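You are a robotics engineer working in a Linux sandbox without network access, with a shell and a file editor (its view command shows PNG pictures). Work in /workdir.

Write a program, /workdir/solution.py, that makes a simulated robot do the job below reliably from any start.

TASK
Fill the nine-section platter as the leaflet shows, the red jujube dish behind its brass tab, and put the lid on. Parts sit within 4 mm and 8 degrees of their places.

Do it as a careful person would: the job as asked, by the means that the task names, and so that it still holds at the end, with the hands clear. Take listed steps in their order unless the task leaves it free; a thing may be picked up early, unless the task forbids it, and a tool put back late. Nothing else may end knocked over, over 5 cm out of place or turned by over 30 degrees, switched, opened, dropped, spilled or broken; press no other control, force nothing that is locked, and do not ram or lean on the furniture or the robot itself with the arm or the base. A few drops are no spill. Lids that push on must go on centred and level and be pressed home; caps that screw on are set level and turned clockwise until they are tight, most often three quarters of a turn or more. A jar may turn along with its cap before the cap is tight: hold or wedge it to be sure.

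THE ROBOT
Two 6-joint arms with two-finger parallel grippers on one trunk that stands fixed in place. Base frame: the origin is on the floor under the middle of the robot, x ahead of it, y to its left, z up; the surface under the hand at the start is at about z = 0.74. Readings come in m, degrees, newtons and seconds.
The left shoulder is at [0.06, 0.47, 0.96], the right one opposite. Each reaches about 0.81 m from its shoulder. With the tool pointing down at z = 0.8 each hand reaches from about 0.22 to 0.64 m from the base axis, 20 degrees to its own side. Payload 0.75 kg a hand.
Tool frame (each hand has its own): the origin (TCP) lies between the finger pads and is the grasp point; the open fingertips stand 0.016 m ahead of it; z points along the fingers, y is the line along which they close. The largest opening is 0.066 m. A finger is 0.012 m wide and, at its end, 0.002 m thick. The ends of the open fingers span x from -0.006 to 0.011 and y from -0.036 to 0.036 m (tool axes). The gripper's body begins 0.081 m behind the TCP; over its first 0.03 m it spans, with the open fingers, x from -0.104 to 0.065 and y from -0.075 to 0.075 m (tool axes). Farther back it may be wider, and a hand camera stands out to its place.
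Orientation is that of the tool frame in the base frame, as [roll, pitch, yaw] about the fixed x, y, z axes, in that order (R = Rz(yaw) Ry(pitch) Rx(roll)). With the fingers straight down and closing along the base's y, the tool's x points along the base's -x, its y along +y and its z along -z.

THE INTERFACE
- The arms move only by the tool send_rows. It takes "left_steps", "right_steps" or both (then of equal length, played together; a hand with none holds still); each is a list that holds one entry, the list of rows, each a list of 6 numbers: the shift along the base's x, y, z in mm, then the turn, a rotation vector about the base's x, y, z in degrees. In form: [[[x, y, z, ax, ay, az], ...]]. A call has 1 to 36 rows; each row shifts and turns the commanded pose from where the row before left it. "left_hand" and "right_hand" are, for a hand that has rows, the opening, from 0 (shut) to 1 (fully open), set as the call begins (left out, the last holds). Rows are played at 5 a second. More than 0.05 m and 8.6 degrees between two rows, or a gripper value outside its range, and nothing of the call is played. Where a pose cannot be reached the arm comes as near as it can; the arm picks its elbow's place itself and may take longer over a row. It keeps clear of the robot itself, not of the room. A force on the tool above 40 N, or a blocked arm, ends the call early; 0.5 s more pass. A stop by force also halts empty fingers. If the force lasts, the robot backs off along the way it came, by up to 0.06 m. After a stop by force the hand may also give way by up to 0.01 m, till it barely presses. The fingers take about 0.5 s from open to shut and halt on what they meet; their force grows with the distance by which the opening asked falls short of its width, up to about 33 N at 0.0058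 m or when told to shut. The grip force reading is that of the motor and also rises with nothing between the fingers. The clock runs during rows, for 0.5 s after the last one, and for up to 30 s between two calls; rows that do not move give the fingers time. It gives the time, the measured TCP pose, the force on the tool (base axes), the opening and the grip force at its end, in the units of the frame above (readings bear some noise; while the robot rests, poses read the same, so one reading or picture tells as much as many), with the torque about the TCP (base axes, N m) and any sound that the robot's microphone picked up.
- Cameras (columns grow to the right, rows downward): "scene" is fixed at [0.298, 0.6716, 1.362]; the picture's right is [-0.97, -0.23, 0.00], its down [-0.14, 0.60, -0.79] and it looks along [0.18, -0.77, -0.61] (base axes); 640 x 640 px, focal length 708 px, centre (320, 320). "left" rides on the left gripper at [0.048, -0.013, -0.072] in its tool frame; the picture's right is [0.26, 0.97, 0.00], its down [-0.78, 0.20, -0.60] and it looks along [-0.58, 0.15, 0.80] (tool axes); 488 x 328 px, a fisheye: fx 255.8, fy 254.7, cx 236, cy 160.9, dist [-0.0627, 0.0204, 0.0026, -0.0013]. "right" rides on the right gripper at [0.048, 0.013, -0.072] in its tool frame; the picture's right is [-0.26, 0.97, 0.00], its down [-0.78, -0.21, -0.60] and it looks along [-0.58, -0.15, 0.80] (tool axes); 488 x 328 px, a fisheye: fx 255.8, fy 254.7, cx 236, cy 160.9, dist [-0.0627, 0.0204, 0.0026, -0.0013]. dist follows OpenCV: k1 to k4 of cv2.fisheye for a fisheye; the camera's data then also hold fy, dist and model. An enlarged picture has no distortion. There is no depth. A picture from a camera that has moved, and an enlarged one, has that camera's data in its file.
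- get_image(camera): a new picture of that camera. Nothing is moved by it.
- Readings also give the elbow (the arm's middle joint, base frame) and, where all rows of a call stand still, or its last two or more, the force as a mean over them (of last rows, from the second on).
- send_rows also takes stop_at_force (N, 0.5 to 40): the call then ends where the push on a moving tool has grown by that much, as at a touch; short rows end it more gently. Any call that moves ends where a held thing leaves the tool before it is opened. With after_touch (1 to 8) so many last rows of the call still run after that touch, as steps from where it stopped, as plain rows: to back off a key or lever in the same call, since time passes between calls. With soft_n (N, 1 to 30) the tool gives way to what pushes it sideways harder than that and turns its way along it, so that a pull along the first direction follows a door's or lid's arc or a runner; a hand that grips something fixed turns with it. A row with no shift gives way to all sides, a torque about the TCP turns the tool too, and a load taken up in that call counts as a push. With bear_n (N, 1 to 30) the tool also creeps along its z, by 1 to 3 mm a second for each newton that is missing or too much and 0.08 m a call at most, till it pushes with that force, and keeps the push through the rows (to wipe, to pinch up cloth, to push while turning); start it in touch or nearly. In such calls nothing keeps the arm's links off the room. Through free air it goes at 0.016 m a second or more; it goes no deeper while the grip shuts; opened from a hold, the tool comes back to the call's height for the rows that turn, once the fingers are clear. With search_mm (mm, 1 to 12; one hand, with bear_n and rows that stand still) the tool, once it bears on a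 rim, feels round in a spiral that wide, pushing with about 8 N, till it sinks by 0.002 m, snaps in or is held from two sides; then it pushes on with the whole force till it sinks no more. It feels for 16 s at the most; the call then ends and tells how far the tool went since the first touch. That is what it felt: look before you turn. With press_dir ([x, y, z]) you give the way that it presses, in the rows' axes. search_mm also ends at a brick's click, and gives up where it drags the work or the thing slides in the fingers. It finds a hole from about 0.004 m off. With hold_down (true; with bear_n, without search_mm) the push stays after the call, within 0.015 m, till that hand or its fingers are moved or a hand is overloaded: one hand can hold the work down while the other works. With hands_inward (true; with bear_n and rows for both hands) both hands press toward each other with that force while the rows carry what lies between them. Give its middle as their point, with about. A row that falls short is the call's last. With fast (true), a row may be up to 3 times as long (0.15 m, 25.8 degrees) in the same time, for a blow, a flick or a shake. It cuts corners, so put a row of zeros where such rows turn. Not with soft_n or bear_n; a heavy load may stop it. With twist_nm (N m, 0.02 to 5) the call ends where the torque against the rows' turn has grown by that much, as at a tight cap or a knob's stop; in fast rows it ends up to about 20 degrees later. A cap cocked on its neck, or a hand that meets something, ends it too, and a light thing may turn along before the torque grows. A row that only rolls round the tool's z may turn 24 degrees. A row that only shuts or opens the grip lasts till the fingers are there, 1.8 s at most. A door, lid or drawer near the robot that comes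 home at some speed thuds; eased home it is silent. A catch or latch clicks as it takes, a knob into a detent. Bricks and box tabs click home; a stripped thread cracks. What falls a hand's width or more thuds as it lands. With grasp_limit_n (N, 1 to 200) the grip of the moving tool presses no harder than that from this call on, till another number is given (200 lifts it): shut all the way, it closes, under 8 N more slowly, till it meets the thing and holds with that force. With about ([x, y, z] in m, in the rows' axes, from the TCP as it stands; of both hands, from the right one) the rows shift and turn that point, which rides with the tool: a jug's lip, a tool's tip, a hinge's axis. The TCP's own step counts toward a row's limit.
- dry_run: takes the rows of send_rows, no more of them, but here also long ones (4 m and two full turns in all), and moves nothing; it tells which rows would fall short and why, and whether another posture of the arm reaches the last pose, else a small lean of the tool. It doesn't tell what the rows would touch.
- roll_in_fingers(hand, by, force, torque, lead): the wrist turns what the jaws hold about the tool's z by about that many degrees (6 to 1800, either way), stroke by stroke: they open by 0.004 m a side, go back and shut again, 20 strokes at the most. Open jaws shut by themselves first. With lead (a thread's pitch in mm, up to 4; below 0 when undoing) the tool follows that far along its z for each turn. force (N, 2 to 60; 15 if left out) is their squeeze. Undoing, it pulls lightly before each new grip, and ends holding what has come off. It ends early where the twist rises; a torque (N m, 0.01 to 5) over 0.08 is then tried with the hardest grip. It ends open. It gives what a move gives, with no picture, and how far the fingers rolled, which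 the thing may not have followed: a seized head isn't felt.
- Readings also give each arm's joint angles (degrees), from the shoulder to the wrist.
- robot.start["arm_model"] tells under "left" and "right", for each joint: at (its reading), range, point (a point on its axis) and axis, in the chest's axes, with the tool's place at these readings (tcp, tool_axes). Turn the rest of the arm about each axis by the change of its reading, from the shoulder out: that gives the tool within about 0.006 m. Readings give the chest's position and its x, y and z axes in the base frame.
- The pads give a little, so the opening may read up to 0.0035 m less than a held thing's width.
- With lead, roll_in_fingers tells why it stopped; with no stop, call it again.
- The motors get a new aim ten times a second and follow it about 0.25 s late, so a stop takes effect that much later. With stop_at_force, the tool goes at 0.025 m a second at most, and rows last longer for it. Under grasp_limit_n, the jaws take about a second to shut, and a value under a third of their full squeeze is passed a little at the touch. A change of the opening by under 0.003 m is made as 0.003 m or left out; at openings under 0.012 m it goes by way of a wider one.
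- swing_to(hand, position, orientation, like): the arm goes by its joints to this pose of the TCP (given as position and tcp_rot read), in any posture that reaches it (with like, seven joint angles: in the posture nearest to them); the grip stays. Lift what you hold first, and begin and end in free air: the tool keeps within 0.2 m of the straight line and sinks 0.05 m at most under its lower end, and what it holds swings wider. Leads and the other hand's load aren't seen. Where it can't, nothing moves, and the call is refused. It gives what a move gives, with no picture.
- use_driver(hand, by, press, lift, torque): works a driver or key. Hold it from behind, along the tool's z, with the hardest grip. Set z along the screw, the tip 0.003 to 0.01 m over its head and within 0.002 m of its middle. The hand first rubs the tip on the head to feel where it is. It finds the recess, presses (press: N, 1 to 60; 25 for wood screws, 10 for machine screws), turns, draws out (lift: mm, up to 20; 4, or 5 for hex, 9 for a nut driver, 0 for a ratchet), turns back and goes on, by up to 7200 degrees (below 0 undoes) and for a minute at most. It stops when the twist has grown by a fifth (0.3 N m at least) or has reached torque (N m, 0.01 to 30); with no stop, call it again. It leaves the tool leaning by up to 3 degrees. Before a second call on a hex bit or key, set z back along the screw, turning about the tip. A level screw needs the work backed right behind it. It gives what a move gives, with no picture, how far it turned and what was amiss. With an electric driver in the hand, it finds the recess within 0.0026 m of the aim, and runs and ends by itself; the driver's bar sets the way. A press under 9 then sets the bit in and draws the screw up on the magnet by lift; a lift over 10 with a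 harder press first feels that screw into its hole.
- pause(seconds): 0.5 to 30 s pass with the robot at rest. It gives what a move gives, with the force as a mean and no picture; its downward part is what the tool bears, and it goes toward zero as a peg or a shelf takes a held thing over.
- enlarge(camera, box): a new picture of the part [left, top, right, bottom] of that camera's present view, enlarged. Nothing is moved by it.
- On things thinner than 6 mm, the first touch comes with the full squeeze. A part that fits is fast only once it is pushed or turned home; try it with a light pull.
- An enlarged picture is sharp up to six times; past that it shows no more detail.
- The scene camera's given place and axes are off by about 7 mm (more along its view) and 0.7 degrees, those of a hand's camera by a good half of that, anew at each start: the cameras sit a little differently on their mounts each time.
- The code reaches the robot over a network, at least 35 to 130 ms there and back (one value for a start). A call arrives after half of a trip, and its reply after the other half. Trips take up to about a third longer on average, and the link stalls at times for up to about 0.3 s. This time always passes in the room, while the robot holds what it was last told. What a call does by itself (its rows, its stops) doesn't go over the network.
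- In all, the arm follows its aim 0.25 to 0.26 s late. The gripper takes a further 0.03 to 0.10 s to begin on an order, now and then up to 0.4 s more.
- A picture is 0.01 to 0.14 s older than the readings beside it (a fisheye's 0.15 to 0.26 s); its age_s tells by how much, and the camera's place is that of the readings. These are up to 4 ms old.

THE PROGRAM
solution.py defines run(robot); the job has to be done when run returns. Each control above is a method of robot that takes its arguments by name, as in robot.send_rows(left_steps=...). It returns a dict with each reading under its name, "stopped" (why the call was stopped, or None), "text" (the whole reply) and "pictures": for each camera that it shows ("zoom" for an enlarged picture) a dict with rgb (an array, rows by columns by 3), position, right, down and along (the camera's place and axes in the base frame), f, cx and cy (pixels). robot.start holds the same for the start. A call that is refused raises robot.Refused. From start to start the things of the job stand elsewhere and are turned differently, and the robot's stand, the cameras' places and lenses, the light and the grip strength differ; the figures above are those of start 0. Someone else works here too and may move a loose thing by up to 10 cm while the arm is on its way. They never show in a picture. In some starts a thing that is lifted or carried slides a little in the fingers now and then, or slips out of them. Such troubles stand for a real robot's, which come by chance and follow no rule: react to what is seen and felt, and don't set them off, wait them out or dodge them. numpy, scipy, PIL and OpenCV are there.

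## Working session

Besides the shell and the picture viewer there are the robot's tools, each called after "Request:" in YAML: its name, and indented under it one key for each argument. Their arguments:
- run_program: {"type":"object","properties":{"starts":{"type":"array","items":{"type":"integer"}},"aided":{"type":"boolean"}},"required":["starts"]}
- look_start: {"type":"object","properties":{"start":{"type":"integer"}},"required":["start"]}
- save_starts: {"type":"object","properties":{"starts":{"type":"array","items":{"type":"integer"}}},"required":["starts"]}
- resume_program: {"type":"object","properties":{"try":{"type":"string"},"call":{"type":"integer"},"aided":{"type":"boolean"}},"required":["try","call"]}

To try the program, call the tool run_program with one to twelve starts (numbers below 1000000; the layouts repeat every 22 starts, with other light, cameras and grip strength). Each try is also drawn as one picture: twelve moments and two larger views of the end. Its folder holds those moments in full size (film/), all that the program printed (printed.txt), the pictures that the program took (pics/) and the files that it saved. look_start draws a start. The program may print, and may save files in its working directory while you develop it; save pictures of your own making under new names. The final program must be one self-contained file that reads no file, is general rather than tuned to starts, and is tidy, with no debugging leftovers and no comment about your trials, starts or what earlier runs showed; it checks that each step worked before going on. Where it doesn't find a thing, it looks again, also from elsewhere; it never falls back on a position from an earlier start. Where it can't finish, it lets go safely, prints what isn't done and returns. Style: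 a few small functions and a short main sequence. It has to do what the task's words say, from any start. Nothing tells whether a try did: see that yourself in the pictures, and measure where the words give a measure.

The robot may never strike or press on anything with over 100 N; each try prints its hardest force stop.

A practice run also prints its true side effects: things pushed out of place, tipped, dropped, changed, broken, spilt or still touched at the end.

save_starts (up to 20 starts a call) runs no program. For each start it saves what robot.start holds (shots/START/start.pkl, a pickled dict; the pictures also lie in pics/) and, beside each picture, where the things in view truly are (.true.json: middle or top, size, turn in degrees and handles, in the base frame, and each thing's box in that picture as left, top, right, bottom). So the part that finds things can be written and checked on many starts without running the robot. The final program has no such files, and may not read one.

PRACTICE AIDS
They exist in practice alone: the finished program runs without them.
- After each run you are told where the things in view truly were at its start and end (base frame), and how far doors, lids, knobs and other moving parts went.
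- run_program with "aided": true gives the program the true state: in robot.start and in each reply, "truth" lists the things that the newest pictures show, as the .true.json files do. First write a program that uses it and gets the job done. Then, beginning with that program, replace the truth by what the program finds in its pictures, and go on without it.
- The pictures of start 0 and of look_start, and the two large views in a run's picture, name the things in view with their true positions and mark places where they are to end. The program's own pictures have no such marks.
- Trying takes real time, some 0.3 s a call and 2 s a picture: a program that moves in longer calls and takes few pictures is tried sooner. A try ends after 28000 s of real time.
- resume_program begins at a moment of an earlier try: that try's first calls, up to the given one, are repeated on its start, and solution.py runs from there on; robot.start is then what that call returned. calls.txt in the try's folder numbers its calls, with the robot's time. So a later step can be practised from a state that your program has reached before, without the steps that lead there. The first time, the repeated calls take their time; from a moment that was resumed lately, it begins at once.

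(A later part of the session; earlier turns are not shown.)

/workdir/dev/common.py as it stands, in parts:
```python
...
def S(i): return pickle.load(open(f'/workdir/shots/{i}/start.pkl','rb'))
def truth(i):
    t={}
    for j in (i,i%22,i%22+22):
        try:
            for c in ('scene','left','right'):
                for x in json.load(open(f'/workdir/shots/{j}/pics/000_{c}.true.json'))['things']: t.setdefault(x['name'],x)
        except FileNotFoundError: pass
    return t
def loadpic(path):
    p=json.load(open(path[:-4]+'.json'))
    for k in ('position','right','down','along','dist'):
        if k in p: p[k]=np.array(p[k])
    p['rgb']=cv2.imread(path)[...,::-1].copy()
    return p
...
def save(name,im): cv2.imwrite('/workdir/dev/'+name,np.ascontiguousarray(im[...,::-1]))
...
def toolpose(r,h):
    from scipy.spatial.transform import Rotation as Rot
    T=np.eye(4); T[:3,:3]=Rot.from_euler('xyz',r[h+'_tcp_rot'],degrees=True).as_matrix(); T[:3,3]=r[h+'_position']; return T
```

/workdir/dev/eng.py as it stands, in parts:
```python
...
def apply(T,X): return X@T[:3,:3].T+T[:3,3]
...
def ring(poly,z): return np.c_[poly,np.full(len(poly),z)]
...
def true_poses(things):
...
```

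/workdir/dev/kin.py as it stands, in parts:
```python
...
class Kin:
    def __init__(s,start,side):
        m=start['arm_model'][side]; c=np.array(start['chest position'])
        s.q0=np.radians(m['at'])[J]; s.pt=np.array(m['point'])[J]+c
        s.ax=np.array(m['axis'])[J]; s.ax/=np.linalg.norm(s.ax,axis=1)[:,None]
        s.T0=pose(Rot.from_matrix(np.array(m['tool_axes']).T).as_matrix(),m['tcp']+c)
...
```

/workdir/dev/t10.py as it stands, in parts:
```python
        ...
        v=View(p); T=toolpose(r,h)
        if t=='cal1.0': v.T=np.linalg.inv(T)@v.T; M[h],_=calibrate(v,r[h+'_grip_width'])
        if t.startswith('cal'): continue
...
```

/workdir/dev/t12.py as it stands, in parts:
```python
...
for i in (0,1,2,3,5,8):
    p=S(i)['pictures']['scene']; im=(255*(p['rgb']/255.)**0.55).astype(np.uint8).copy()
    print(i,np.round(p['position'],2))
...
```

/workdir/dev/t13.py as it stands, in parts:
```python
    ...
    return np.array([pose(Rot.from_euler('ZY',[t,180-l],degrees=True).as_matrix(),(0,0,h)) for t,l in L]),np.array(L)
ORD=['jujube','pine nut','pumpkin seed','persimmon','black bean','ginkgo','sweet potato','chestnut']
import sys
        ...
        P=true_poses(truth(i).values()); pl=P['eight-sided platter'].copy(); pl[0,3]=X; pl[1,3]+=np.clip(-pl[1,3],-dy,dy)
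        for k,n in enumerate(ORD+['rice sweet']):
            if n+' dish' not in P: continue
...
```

```bash
cd /workdir/dev; df -h /workdir | tail -1; cat > p1_base.py <<'E'
"""Fills the nine-section platter as its leaflet shows and puts the lid on.

The hand cameras find the parts by fitting edge models to their pictures, and the same fits
calibrate the arms. The platter is drawn within reach of both hands, filled, covered and slid back.
Lengths are in mm. Poses are 4 x 4 matrices; a small change of pose is a shift and a rotation vector.
"""
import cv2
import numpy as np
from numpy.linalg import inv, norm
from scipy.optimize import linear_sum_assignment
from scipy.spatial import ConvexHull
from scipy.spatial.transform import Rotation

TABLE, TRAY, FLOOR, SHOULDER = 740.0, 747.0, 8.8, 22.2
# The leaflet's wedge dishes, anticlockwise from the tab: log red/green, log blue/green, log brightness.
WEDGES = {
    "jujube": (0.92, -0.13, -1.0), "pine nut": (0.07, -0.28, -0.3), "pumpkin seed": (-0.23, -0.62, -0.7),
    "persimmon": (0.55, -0.66, -0.6), "black bean": (0.03, -0.02, -1.3), "ginkgo": (0.11, -0.98, -0.3),
    "sweet potato": (0.36, 0.44, -0.6), "chestnut": (0.42, -0.38, -1.2)}
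STEPS = ("persimmon", "pumpkin seed", "pine nut", "jujube",
         "chestnut", "sweet potato", "ginkgo", "black bean", "rice sweet")


class Trouble(Exception):
    """A step did not work out."""


# ---------------------------------------------------------------- geometry

def pose(at=(0, 0, 0), yaw=0.0, pitch=0.0):
    return frame(Rotation.from_euler("ZY", [yaw, pitch], degrees=True).as_matrix(), at)


def frame(axes, at):
    result = np.tile(np.eye(4), np.shape(axes)[:-2] + (1, 1))
    result[..., :3, :3], result[..., :3, 3] = axes, at
    return result


def nudged(start, change):
    return frame(Rotation.from_rotvec(change[3:]).as_matrix() @ start[:3, :3], start[:3, 3] + change[:3])


def difference(end, start):
    return np.r_[end[:3, 3] - start[:3, 3], Rotation.from_matrix(end[:3, :3] @ start[:3, :3].T).as_rotvec()]


def raised(start, height):
    return pose((0, 0, height)) @ start


def carried(by, points):
    return points @ np.swapaxes(by[..., :3, :3], -1, -2) + by[..., None, :3, 3]


def spread(across, up, tilt, turn):
    return np.r_[across, across, up, np.radians([tilt, tilt, turn])]


def grid(*axes):
    return np.stack(np.meshgrid(*axes, indexing="ij"), -1).reshape(-1, len(axes))


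def span(limit, step):
    return np.linspace(-limit, limit, 2 * int(np.ceil(limit / step)) + 1)


# ---------------------------------------------------------------- the parts

def polygon(apothem, z, sides=8):
    angles = (np.arange(sides) + 0.5) * 2 * np.pi / sides
    radius = apothem / np.cos(np.pi / sides)
    return np.c_[radius * np.cos(angles), radius * np.sin(angles), np.full(sides, z)]


def trapezium(inset, z):
    x, y = 29.4 - inset, 23.5 - inset / np.cos(np.pi / 8)
    flare = x * np.tan(np.pi / 8)
    return np.array([[x, -y - flare, z], [x, y + flare, z], [-x, y - flare, z], [-x, flare - y, z]])


def loops(*rings):
    return [edge for ring in rings for edge in zip(ring, np.roll(ring, -1, 0))]


def solid(*rings):
    return np.unique(ConvexHull(np.vstack(rings)).equations.round(6), axis=0)


class Shape:
    """Edges and convex solids of a part. Its origin is the middle of its foot; x points outward."""

    def __init__(self, edges, solids, symmetry, rests_at):
        self.edges, self.solids, self.symmetry, self.rests_at = np.array(edges), solids, symmetry, rests_at
        self.radius = norm(self.edges[..., :2], axis=-1).max()
        self.height = self.edges[..., 2].max()


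def dish_shape(outline, height, symmetry):
    foot, rim = outline(0, 4.6), outline(0, height)
    return Shape(loops(foot, rim, outline(2.2, height)) + list(zip(foot, rim)), [solid(foot, rim)], symmetry, TRAY)


def platter_shape():
    outside = [polygon(104, 0), polygon(104, SHOULDER)]
    lip = [polygon(97.8, SHOULDER), polygon(97.8, 30.5), polygon(95.4, 34), polygon(94.5, 34), polygon(94.3, FLOOR)]
    middle = [polygon(apothem, z) for apothem in (30.1, 32.5) for z in (FLOOR, 18.6)]
    tab = np.array([[104, -21.6, 14.5], [120, -21.6, 14.5], [120, 21.6, 14.5], [104, 21.6, 14.5]])
    edges = loops(*outside, *lip, *middle, tab) + list(zip(*outside))
    solids = [solid(polygon(104, 0), polygon(104, FLOOR)), solid(tab, tab - [0, 0, 2.5])]
    for k in range(8):
        rib = [carried(pose(yaw=22.5 + 45 * k), grid([35.2, 102], [-1.3, 1.3], [z])) for z in (FLOOR, 18.6)]
        edges += [ring[[side, side + 2]] for ring in rib for side in (0, 1)]
        solids += [solid(*rib)] + [solid(*[ring[[k - 1, k]] for ring in wall])
                                   for wall in (lip, middle, outside + [lip[0], lip[-1]])]
    return Shape(edges, solids, 1, TABLE)


def lid_shape():
    rings = [polygon(104, 0), polygon(104, 45.7), polygon(96.9, 53)]
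    knob = polygon(13.7, 78, 16)
    return Shape(loops(*rings, knob) + list(zip(*rings[:2])), [solid(*rings), solid(knob, knob - [0, 0, 12])], 8, TABLE)


WEDGE = dish_shape(trapezium, 40, 1)
RICE = dish_shape(lambda inset, z: polygon(29 - inset, z), 56, 8)
PLATTER, LID = platter_shape(), lid_shape()
FINGER = np.array([[9.7, -1, 13.3], [0.25, -1, 13.3], [9.7, 0.9, 13.3], [15, 12.1, -12.7], [-12.4, 2.3, -22.7],
                   [20, 20, -30], [21, 33, -43], [-19, 4, -50], [-19, 4, -70], [19, 40, -60], [-19, 40, -70]])
GRIPPER = np.vstack([grid([65], [-30, 30], [-66]), grid([-25, 25], [-75, 75], [-81]),
                     grid([-104], [-45, 45], [-81]), grid([-135], [-45, 45], [-120])])


def fingers(opening):
    return [(FINGER + [0, opening / 2, 0]) * [1, side, 1] for side in (1, -1)]


class Thing:
    """A part on the table. Its pose is None while it is not known where it is."""

    def __init__(self, shape, name=None):
        self.shape, self.name, self.pose, self.colours = shape, name, None, []

    def correct(self, change):
        if self.pose is not None:
            self.pose = nudged(self.pose, change)


E
cat > p2_arm.py <<'E'
# ---------------------------------------------------------------- an arm

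class Arm:
    """Moves in true poses: it allows for the joints' friction and for the errors of their readings."""

    def __init__(self, robot, side):
        self.robot, self.side, self.sign = robot, side, 1 if side == "left" else -1
        model = robot.start["arm_model"][side]
        points = 1000 * (np.array(model["point"] + [model["tcp"]]) + robot.start["chest position"])[[1, 3, 5, 7]]
        self.shoulder, self.links = points[0], norm(np.diff(points, axis=0), axis=1)
        self.offsets, self.drift = np.zeros(6), np.zeros(6)
        self.mount = self.lens = self.held = self.grip = None
        self.read(robot.start)
        self.aim, self.slack = self.joints, np.zeros(6)

    def read(self, reply):
        turn = Rotation.from_euler("xyz", reply[self.side + "_tcp_rot"], degrees=True)
        self.joints = self.inverse(frame(turn.as_matrix(), 1000 * np.array(reply[self.side + "_position"])))
        self.opening = 1000 * reply[self.side + "_grip_width"]

    def forward(self, joints):
        waist, upper, elbow = np.moveaxis(joints[..., :3], -1, 0)
        links = [Rotation.from_euler("ZY", np.stack([waist, slope + np.pi / 2], -1)) for slope in (upper, upper + elbow)]
        links.append(links[1] * Rotation.from_euler("ZYZ", joints[..., 3:]))
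        at = self.shoulder + sum(link.apply([0, 0, length]) for link, length in zip(links, self.links))
        return frame(links[2].as_matrix(), at)

    def inverse(self, tools):
        upper, fore, hand = self.links
        wrist = tools[..., :3, 3] - hand * tools[..., :3, 2] - self.shoulder
        reach = np.minimum(norm(wrist, axis=-1), upper + fore - 2)
        waist = np.arctan2(wrist[..., 1], wrist[..., 0])
        elbow = np.arccos((reach ** 2 - upper ** 2 - fore ** 2) / (2 * upper * fore))
        slope = (-np.arctan2(wrist[..., 2], norm(wrist[..., :2], axis=-1))
                 - np.arctan2(fore * np.sin(elbow), upper + fore * np.cos(elbow)))
        forearm = Rotation.from_euler("ZY", np.stack([waist, slope + elbow + np.pi / 2], -1))
        turns = (forearm.inv() * Rotation.from_matrix(tools[..., :3, :3])).as_euler("ZYZ")
        return np.concatenate([np.stack([waist, slope, elbow], -1), turns], -1)

    def tool(self, change=np.zeros(12)):
        return nudged(self.forward(self.joints + self.offsets + change[:6]), self.drift + change[6:])

    def camera(self, change=np.zeros(12)):
        return self.tool(change) @ self.lens

    def correct(self, change):
        self.offsets, self.drift = self.offsets + change[:6], self.drift + change[6:]

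    def strain(self, tools):
        """How awkward each tool pose is; infinite beyond reach or too near the table or the stand."""
        flat = tools.reshape(-1, 4, 4)
        joints = np.degrees(self.inverse(flat) - self.offsets)
        body = carried(flat, GRIPPER)
        margins = np.c_[(joints[:, 2] - 28) / 20, (joints[:, 4] - 15) / 20, (118 - joints[:, 4]) / 10,
                        (130 - abs(joints[:, 3])) / 40, (168 - abs(joints[:, 5])) / 25,
                        (body[..., 2] - np.where(body[..., 0] < 190, 840, 808)).min(1) / 20]
        lean = np.degrees(np.arccos(np.clip(-flat[:, 2, 2], -1, 1)))
        cost = (np.maximum(1 - margins, 0) ** 2).sum(1) * 2 + (lean / 25) ** 2
        return np.where(margins.min(1) > 0, cost, np.inf).reshape(tools.shape[:-2])

    def friction(self, joints):
        """The angle by which each joint trails its command."""
        reach = self.links[0] * np.cos(joints[1]) + self.links[1] * np.cos(joints[1] + joints[2])
        return np.radians([0.15, 0.22 + reach / 610, 0.40, 0.17, 0.26, 0.09])

    def line(self, start, goal, pace):
        """Joint angles that take the fingers straight to the goal, about pace mm apart."""
        end = self.inverse(nudged(goal, -self.drift)) - self.offsets
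        a, b = self.forward(np.array([start, end]))[:, :3, 3]
        count = int(max(norm(b - a), 4 * np.degrees(abs(end - start).max())) / pace) + 1
        share = np.linspace(0, 1, count + 1)[1:, None]
        tools = self.forward(start + (end - start) * share)
        tools[:, :3, 3] = a + (b - a) * share
        return list(self.inverse(tools))

    def move(self, *goals, pace=24):
        path, rows = [self.joints, self.joints], []
        for goal in goals:
            path += self.line(path[-1], goal, pace)
        for before, now, after in zip(path, path[1:], path[2:] + path[-1:]):
            slack = np.clip(self.slack + (after - now) / np.radians(0.03), -1, 1)
            aim = self.aim + now - before + self.friction(now) * slack - self.friction(before) * self.slack
            row = difference(self.forward(aim), self.forward(self.aim)) * np.repeat([1, 180 / np.pi], 3)
            parts = int(max(norm(row[:3]) / 48, norm(row[3:]) / 8.4)) + 1
            rows += [(row / parts).tolist()] * parts
            self.aim, self.slack = aim, slack
        self.send(rows + [[0] * 6] * 2)

    def settle(self, goal, within=0.7, pace=6):
        for _ in range(4):
            self.move(goal, pace=pace)
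            if norm(difference(goal, self.tool()) * np.repeat([1, 50], 3)) < within:
                return

    def travel(self, goal, height):
        """Goes up to the height, across, and down to the goal."""
        self.move(*[raised(end, max(height - end[2, 3], 0)) for end in (self.tool(), goal)], goal)

    def hand(self, opening):
        self.send([[0] * 6] * 5, **{self.side + "_hand": opening})

    def send(self, rows, **options):
        for first in range(0, len(rows), 36):
            reply = self.robot.send_rows(**{self.side + "_steps": [rows[first:first + 36]]}, **options)
            self.read(reply)
            if reply["stopped"]:
                self.aim, self.slack = self.joints, np.zeros(6)
                raise Trouble(f"the {self.side} arm stopped: {reply['stopped']}")

    def picture(self):
        """A picture from the hand's camera; the first also finds where the camera sits by the fingers."""
        picture = self.robot.enlarge(camera=self.side, box=[72, 0, 400, 328])["pictures"]["zoom"]
        axes = Rotation.from_matrix(np.c_[picture["right"], picture["down"], picture["along"]]).as_matrix()
        told = frame(axes, 1000 * np.array(picture["position"]))
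        view = View(picture)
        if self.mount is None:
            self.mount = inv(self.forward(self.joints)) @ told
            self.lens = view.place_by_fingers(self.mount, self.opening)
        self.joints = self.inverse(told @ inv(self.mount))
        view.hide_fingers(self.lens, self.opening)
        return view


E
cat > p3_view.py <<'E'
# ---------------------------------------------------------------- a picture

def hidden(points, eye, bodies):
    """Which points lie behind one of the bodies, given as (shape, pose)."""
    result = np.zeros(len(points), bool)
    for shape, at in bodies:
        starts = carried(inv(at), points)
        rays = carried(inv(at), eye[None]) - starts
        for planes in shape.solids:
            slope = rays @ planes[:, :3].T + 1e-9
            cross = -(starts @ planes[:, :3].T + planes[:, 3] + 0.3) / slope
            result |= np.where(slope < 0, cross, 0).max(1).clip(0) < np.where(slope > 0, cross, 1).min(1).clip(max=1)
    return result


class View:
    """A picture and the ways to compare it with edge models. camera is set by whoever knows the pose."""

    def __init__(self, picture):
        rgb = picture["rgb"].astype(np.float32)
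        self.f, self.centre, self.size = picture["f"], np.array([picture["cx"], picture["cy"]]) - 0.5, len(rgb)
        self.image = cv2.GaussianBlur(rgb, (0, 0), 0.6)
        self.gain = 1 / (cv2.GaussianBlur(rgb.mean(2), (0, 0), 8) + 15)
        self.free = np.pad(np.ones((self.size - 34, self.size - 8), np.float32), ((4, 30), (4, 4)))
        self.camera = self.lines = None

    def local(self, points):
        return (points - self.camera[:3, 3]) @ self.camera[:3, :3]

    def pixels(self, points):
        local = self.local(points)
        return self.centre + self.f * local[..., :2] / np.maximum(local[..., 2:], 1)

    @staticmethod
    def sample(image, pixels):
        at = pixels.clip(-9999, 9999).astype(np.float32).reshape(len(pixels), -1, 2)
        return cv2.remap(image, at, None, cv2.INTER_LINEAR).reshape(pixels.shape[:-1] + image.shape[2:])

    def hide_fingers(self, lens, opening):
        self.camera = lens
        for finger in fingers(opening):
            outline = cv2.convexHull(self.pixels(finger).astype(np.int32))
            cv2.fillConvexPoly(self.free, outline, 0)
            cv2.polylines(self.free, [outline], True, 0, 10)
        self.lines = self.line_maps()

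    def line_maps(self, count=12):
        """For each direction, how much the picture shows an edge of that direction near each pixel."""
        across, down = (cv2.Sobel(self.image, cv2.CV_32F, *order) / 8 for order in ((1, 0), (0, 1)))
        y, x = np.mgrid[-6:7, -6:7]
        maps = []
        for angle in np.arange(count) * np.pi / count:
            cos, sin = float(np.cos(angle)), float(np.sin(angle))
            kernel = np.exp(-0.5 * ((x * cos + y * sin) / 0.6) ** 2 - 0.5 * ((y * cos - x * sin) / 3) ** 2)
            maps.append(norm(cv2.filter2D(across * cos + down * sin, -1, kernel / kernel.sum()), axis=2) * self.gain)
        maps = np.maximum(maps - np.roll(maps, count // 2, 0), 0)
        maps = [cv2.GaussianBlur(cv2.dilate(m / (m + 0.06), np.ones((3, 3))), (0, 0), 2) for m in maps]
        return np.array([(m - 0.7 * cv2.GaussianBlur(m, (0, 0), 12)) * self.free for m in maps])

    def pieces(self, edges, bodies=(), length=10):
        """Middles and vectors of short pieces of the edges that no body hides."""
        counts = (norm(np.diff(self.pixels(edges), axis=1)[:, 0], axis=1) / length).clip(1, 25).astype(int)
        which = np.repeat(np.arange(len(edges)), counts)
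        runs = (edges[which, 1] - edges[which, 0]) / counts[which, None]
        points = edges[which, 0] + runs * (np.concatenate([np.arange(n) for n in counts])[:, None] + 0.5)
        shown = ~hidden(points, self.camera[:3, 3], bodies)
        return points[shown], runs[shown]

    def shows(self, points):
        return self.sample(self.free, self.pixels(points)) > 0.99 if len(points) else np.zeros(0, bool)

    def contrast(self, points, runs, offsets):
        """Edge strength across each piece at the offsets, and the offset per change of its position."""
        along = self.pixels(points + runs / 2) - self.pixels(points - runs / 2)
        normals = along[:, ::-1] * [-1, 1] / (norm(along, axis=1, keepdims=True) + 1e-9)
        at = self.pixels(points)[:, None] + normals[:, None] * offsets[:, None]
        colours = np.mean([self.sample(self.image, at + share * along[:, None]) for share in span(0.4, 0.2)], 0)
        colours = cv2.sepFilter2D(colours, -1, cv2.getGaussianKernel(9, 0.4 / (offsets[1] - offsets[0])), np.ones(1))
        strength = norm(np.gradient(colours, offsets, axis=1), axis=2) * self.sample(self.gain * self.free, at)
        local = self.local(points)
        slopes = np.c_[normals, -(normals * local[:, :2]).sum(1) / local[:, 2]] * self.f / local[:, 2:]
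        return strength, slopes @ self.camera[:3, :3].T

    def place_by_fingers(self, mount, opening):
        """The camera's pose in the tool frame at which the fingers' edges fit the picture."""
        self.camera = mount.copy()
        edges = np.vstack([finger[[[0, 1], [2, 3], [1, 4]]] for finger in fingers(opening)])
        for limit, step in ((16, 1.5), (4, 0.5), (1.5, 0.15)):
            strength, slopes = self.contrast(*self.pieces(edges, length=6), span(70, 0.5))
            strength = cv2.sepFilter2D(strength.clip(max=0.2), -1, cv2.getGaussianKernel(21, 3 * step), np.ones(1))
            shifts = grid(*[span(limit, step)] * 3)
            columns = np.round(140 - 2 * shifts @ slopes.T).clip(0, 280).astype(int)
            self.camera[:3, 3] += shifts[strength[np.arange(len(slopes)), columns].mean(1).argmax()]
        return self.camera

    def search(self, shape, guess, others, reach, turn):
        """The score and pose of the best match within reach mm and turn degrees of the guess."""
        points, runs = self.pieces(carried(guess, shape.edges), others + [(shape, guess)], 14)
        step = 3 * norm(guess[:3, 3] + [0, 0, shape.height] - self.camera[:3, 3]) / self.f
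        shifts = grid(span(reach, step), span(reach, step), [0])
        moved = (shifts @ self.camera[:3, :3]).astype(np.float32)
        best = (-np.inf, guess)
        for yaw in span(turn, np.degrees(step / shape.radius)) if len(points) else []:
            turned = nudged(guess, np.r_[0, 0, 0, 0, 0, np.radians(yaw)])
            a, b = carried(turned @ inv(guess), np.array([points, points + 0.1 * runs]))
            along = self.pixels(b) - self.pixels(a)
            way = np.round(np.arctan2(along[:, 0], -along[:, 1]) * len(self.lines) / np.pi).astype(int) % len(self.lines)
            x, y, z = self.local(a).astype(np.float32).T[:, None] + moved.T[:, :, None]
            column, row = ((u * (self.f / np.maximum(z, 1)) + float(middle + 0.5)).clip(0, self.size - 1).astype(int)
                           for u, middle in zip((x, y), self.centre))
            scores = self.lines[way, row, column].mean(1)
            if scores.max() > best[0]:
                best = (scores.max(), pose(shifts[scores.argmax()]) @ turned)
        return best

    def fit(self, shape, believed, start, others, covariance):
        """Fits camera and part to the edges. Gives their change, the information gained,
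        the share of edges found, and how many were looked for."""
        camera, prior = self.camera, inv(covariance)
        change = np.r_[np.zeros(6), difference(start, believed)]
        information, weights = np.zeros((12, 12)), np.zeros(1)
        for blur in (5, 3, 2, 1.4, 1):
            self.camera, at = nudged(camera, change[:6]), nudged(believed, change[6:])
            points, runs = self.pieces(carried(at, shape.edges), others + [(shape, at)])
            shown = self.shows(points)
            if shown.sum() < 8:
                weights = np.zeros(1)
                break
            points, offsets = points[shown], span(3 * blur + 2, 0.5 if blur > 2 else 0.25)
            strength, slopes = self.contrast(points, runs[shown], offsets)
            peaks = strength * (strength >= np.roll(strength, 1, 1)) * (strength > np.roll(strength, -1, 1))
            peaks = 3 * peaks ** 2 / (peaks ** 2 + 0.05 ** 2) * np.sqrt(peaks / (peaks + 0.15))
            rates = np.c_[-slopes, np.cross(slopes, points - self.camera[:3, 3]), slopes, np.cross(points - at[:3, 3], slopes)]
            step = np.zeros(12)
            for _ in range(8):
                pull = peaks * np.exp(-0.5 * ((offsets - (rates @ step)[:, None]) / blur) ** 2)
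                weights = pull.sum(1) / (pull.sum(1) + 0.5)
                found = pull @ offsets / (pull.sum(1) + 1e-9)
                weighted = rates.T * weights / (2 * blur ** 2)
                information = weighted @ rates
                step = np.linalg.solve(information + prior, weighted @ found - prior @ change)
            change = change + step
        self.camera = camera
        return change, information, np.mean(weights > 0.5), len(weights)

    def colour(self, points):
        """The mean colour of the points in the terms of WEDGES, or None where most are out of view."""
        shown = self.shows(points)
        if shown.mean() < 0.5:
            return None
        red, green, blue = self.sample(self.image, self.pixels(points[shown])).mean(0) + 1
        return np.log([red / green, blue / green, (red + green + blue) / np.percentile(self.image.sum(2), 80)])


E
cat p1_base.py p2_arm.py p3_view.py > core.py; cat > t16.py <<'E'
from common import S,truth,pickle,toolpose,save
import common,eng,time
from core import *
np.set_printoptions(precision=2,suppress=True,linewidth=170)
class R:
    def __init__(s,i): s.start=S(i)
    def enlarge(s,**k): return {'pictures':{'zoom':s.p}}
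for i in (0,3):
    log,mv,tr=pickle.load(open(f'../runs/005_start{i}/log.pkl','rb')); rb=R(i); A={h:Arm(rb,h) for h in('left','right')}
    for h,a in A.items(): print(a.links,a.shoulder,np.degrees(a.joints),rb.start[h+'_joint angles'])
    for t,h,p,r,_ in log:
        if h=='scene' or t in('cal0.0','cal0.5'): continue
        a=A[h]; a.read(r); rb.p=p; t0=time.time(); v=a.picture(); v.camera=a.camera()
        if t=='cal1.0': print(h,a.mount[:3,3],a.lens[:3,3],time.time()-t0)
        if t!='survey': continue
        for sh in (PLATTER,LID,RICE,WEDGE):
            t0=time.time(); C=[]
            for x,y in common_grid if 0 else grid(np.arange(250,760,100),np.arange(-550,560,100)):
                if not (abs(v.pixels(np.array([x,y,sh.rests_at+sh.height]))-244)<260).all(): continue
                C.append(max((v.search(sh,pose((x,y,sh.rests_at),yaw),[],52,7.5) for yaw in range(0,360 if sh is WEDGE else 45,15)),key=lambda c:c[0]))
            C.sort(key=lambda c:-c[0]); t1=time.time()-t0; out=[]
            for sc,T in C[:9 if sh is WEDGE else 3]:
                cov=np.diag(np.r_[spread(5,6,2,2),spread(20,1,.3,20)]**2); ch,I,sup,n=v.fit(sh,T,T,[],cov)
                P=eng.true_poses([x for x in truth(i).values() if 'leaf' not in x['name']]); d={k:norm(q[:2,3]*1000-T[:2,3]) for k,q in P.items()}; k=min(d,key=d.get)
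                out.append(f'{sc:.2f} {sup:.2f} n{n} {k[:5]} {d[k]:.0f}')
            print(i,h,len(C),round(t1,1),' | '.join(out))
E
python t16.py
```

```text
/dev/vda        252G  2.1G   80G   3% /
[305.8  300.01 199.72] [ 60.1 470.2 960. ] [-53.15 -55.77  50.1   -0.02  96.32 -53.05] [53.1, 23.0, 0.0, 61.3, 0.1, 96.4, 52.9]
[305.89 299.95 199.71] [  60.1 -469.8  960. ] [ 33.9  -73.29  76.69   0.03  87.19  33.79] [33.9, 5.5, 0.0, 87.9, 0.0, 87.3, 33.8]
left [ 48.59 -12.65 -73.58] [ 49.7  -18.47 -68.82] 0.35994529724121094
right [ 49.01  12.84 -70.99] [ 50.32  15.25 -72.15] 0.33617496490478516
0 left 27 2.4 0.15 0.51 n381 jujub 36 | 0.15 0.43 n383 jujub 46 | 0.14 0.51 n298 rice  92
0 left 26 1.2 0.17 0.48 n112 jujub 58 | 0.16 0.47 n93 black 23 | 0.15 0.53 n109 rice  57
0 left 27 0.2 0.29 0.73 n30 chest 41 | 0.28 0.70 n30 black 19 | 0.25 0.67 n54 jujub 43
0 left 26 1.2 0.50 1.00 n25 black 19 | 0.46 1.00 n42 jujub 15 | 0.46 1.00 n35 chest 15 | 0.40 1.00 n57 pumpk 12 | 0.33 0.94 n50 eight 70 | 0.31 1.00 n47 ginkg 13 | 0.29 0.85 n52 eight 79 | 0.29 0.78 n32 eight 59 | 0.27 0.57 n28 rice  53
0 right 26 2.2 0.28 0.99 n300 eight 12 | 0.20 0.55 n221 platt 78 | 0.18 0.56 n221 platt 82
0 right 26 1.3 0.32 1.00 n111 platt 21 | 0.16 0.49 n91 sweet 23 | 0.16 0.52 n62 sweet 169
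0 right 27 0.2 0.35 0.80 n55 eight 55 | 0.34 0.80 n55 eight 52 | 0.32 0.82 n44 eight 65
0 right 26 1.3 0.46 0.98 n56 persi 5 | 0.45 1.00 n24 sweet 21 | 0.42 1.00 n36 pine  14 | 0.37 0.88 n50 eight 70 | 0.37 0.93 n54 eight 82 | 0.37 0.93 n54 eight 82 | 0.34 0.86 n43 eight 50 | 0.33 0.58 n33 platt 114 | 0.31 0.78 n36 platt 63
[305.85 299.9  199.72] [ 60.1 470.2 959.9] [-52.58 -58.39  65.84   0.05  83.27 -52.49] [52.5, 20.4, 0.0, 77.1, 0.0, 83.3, 52.4]
[305.88 300.02 199.72] [  60.1 -469.8  959.9] [ 41.65 -67.03  72.93   0.02  84.88  41.54] [41.7, 11.8, 0.0, 84.2, 0.0, 84.8, 41.5]
left [ 48.11 -13.11 -73.51] [ 52.53 -10.56 -71.51] 0.3788940906524658
right [ 47.09  13.09 -71.57] [ 49.5   14.2  -70.57] 0.3524298667907715
3 left 26 2.3 0.14 0.47 n404 chest 45 | 0.14 0.46 n270 rice  52 | 0.14 0.45 n382 jujub 44
3 left 26 1.2 0.17 0.48 n105 black 30 | 0.17 0.55 n117 chest 62 | 0.16 0.60 n108 rice  85
3 left 27 0.2 0.29 0.83 n30 black 28 | 0.28 0.78 n27 black 55 | 0.27 0.89 n27 rice  25
3 left 26 1.4 0.46 1.00 n25 black 9 | 0.46 1.00 n34 chest 6 | 0.44 1.00 n42 jujub 18 | 0.38 0.98 n57 pumpk 17 | 0.35 0.84 n45 jujub 28 | 0.34 0.83 n52 eight 60 | 0.28 0.71 n31 chest 40 | 0.28 0.78 n36 eight 92 | 0.27 0.85 n61 ginkg 102
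3 right 26 2.4 0.25 0.99 n291 eight 18 | 0.20 0.53 n342 platt 2 | 0.16 0.62 n259 sweet 81
3 right 26 1.3 0.36 1.00 n120 platt 15 | 0.24 1.00 n120 platt 24 | 0.18 0.53 n132 platt 39
3 right 27 0.2 0.37 0.79 n53 eight 37 | 0.33 0.85 n54 eight 43 | 0.33 0.71 n45 platt 53
3 right 26 1.2 0.44 1.00 n38 pine  12 | 0.41 0.93 n30 sweet 11 | 0.41 0.98 n55 persi 13 | 0.40 0.98 n54 eight 70 | 0.40 0.90 n51 eight 64 | 0.39 0.90 n51 eight 63 | 0.38 0.78 n37 platt 62 | 0.33 0.95 n19 sweet 169 | 0.32 0.90 n30 sweet 24
```

```bash
cd /workdir/dev; python -c "
from common import *
ims=[]
for i in (0,3):
    log,mv,tr=pickle.load(open(f'../runs/005_start{i}/log.pkl','rb'))
    ims+=[p['rgb'] for t,h,p,r,_ in log if t=='survey']
save('a.png',grid(ims,2))"
```

```text
(no output)
```

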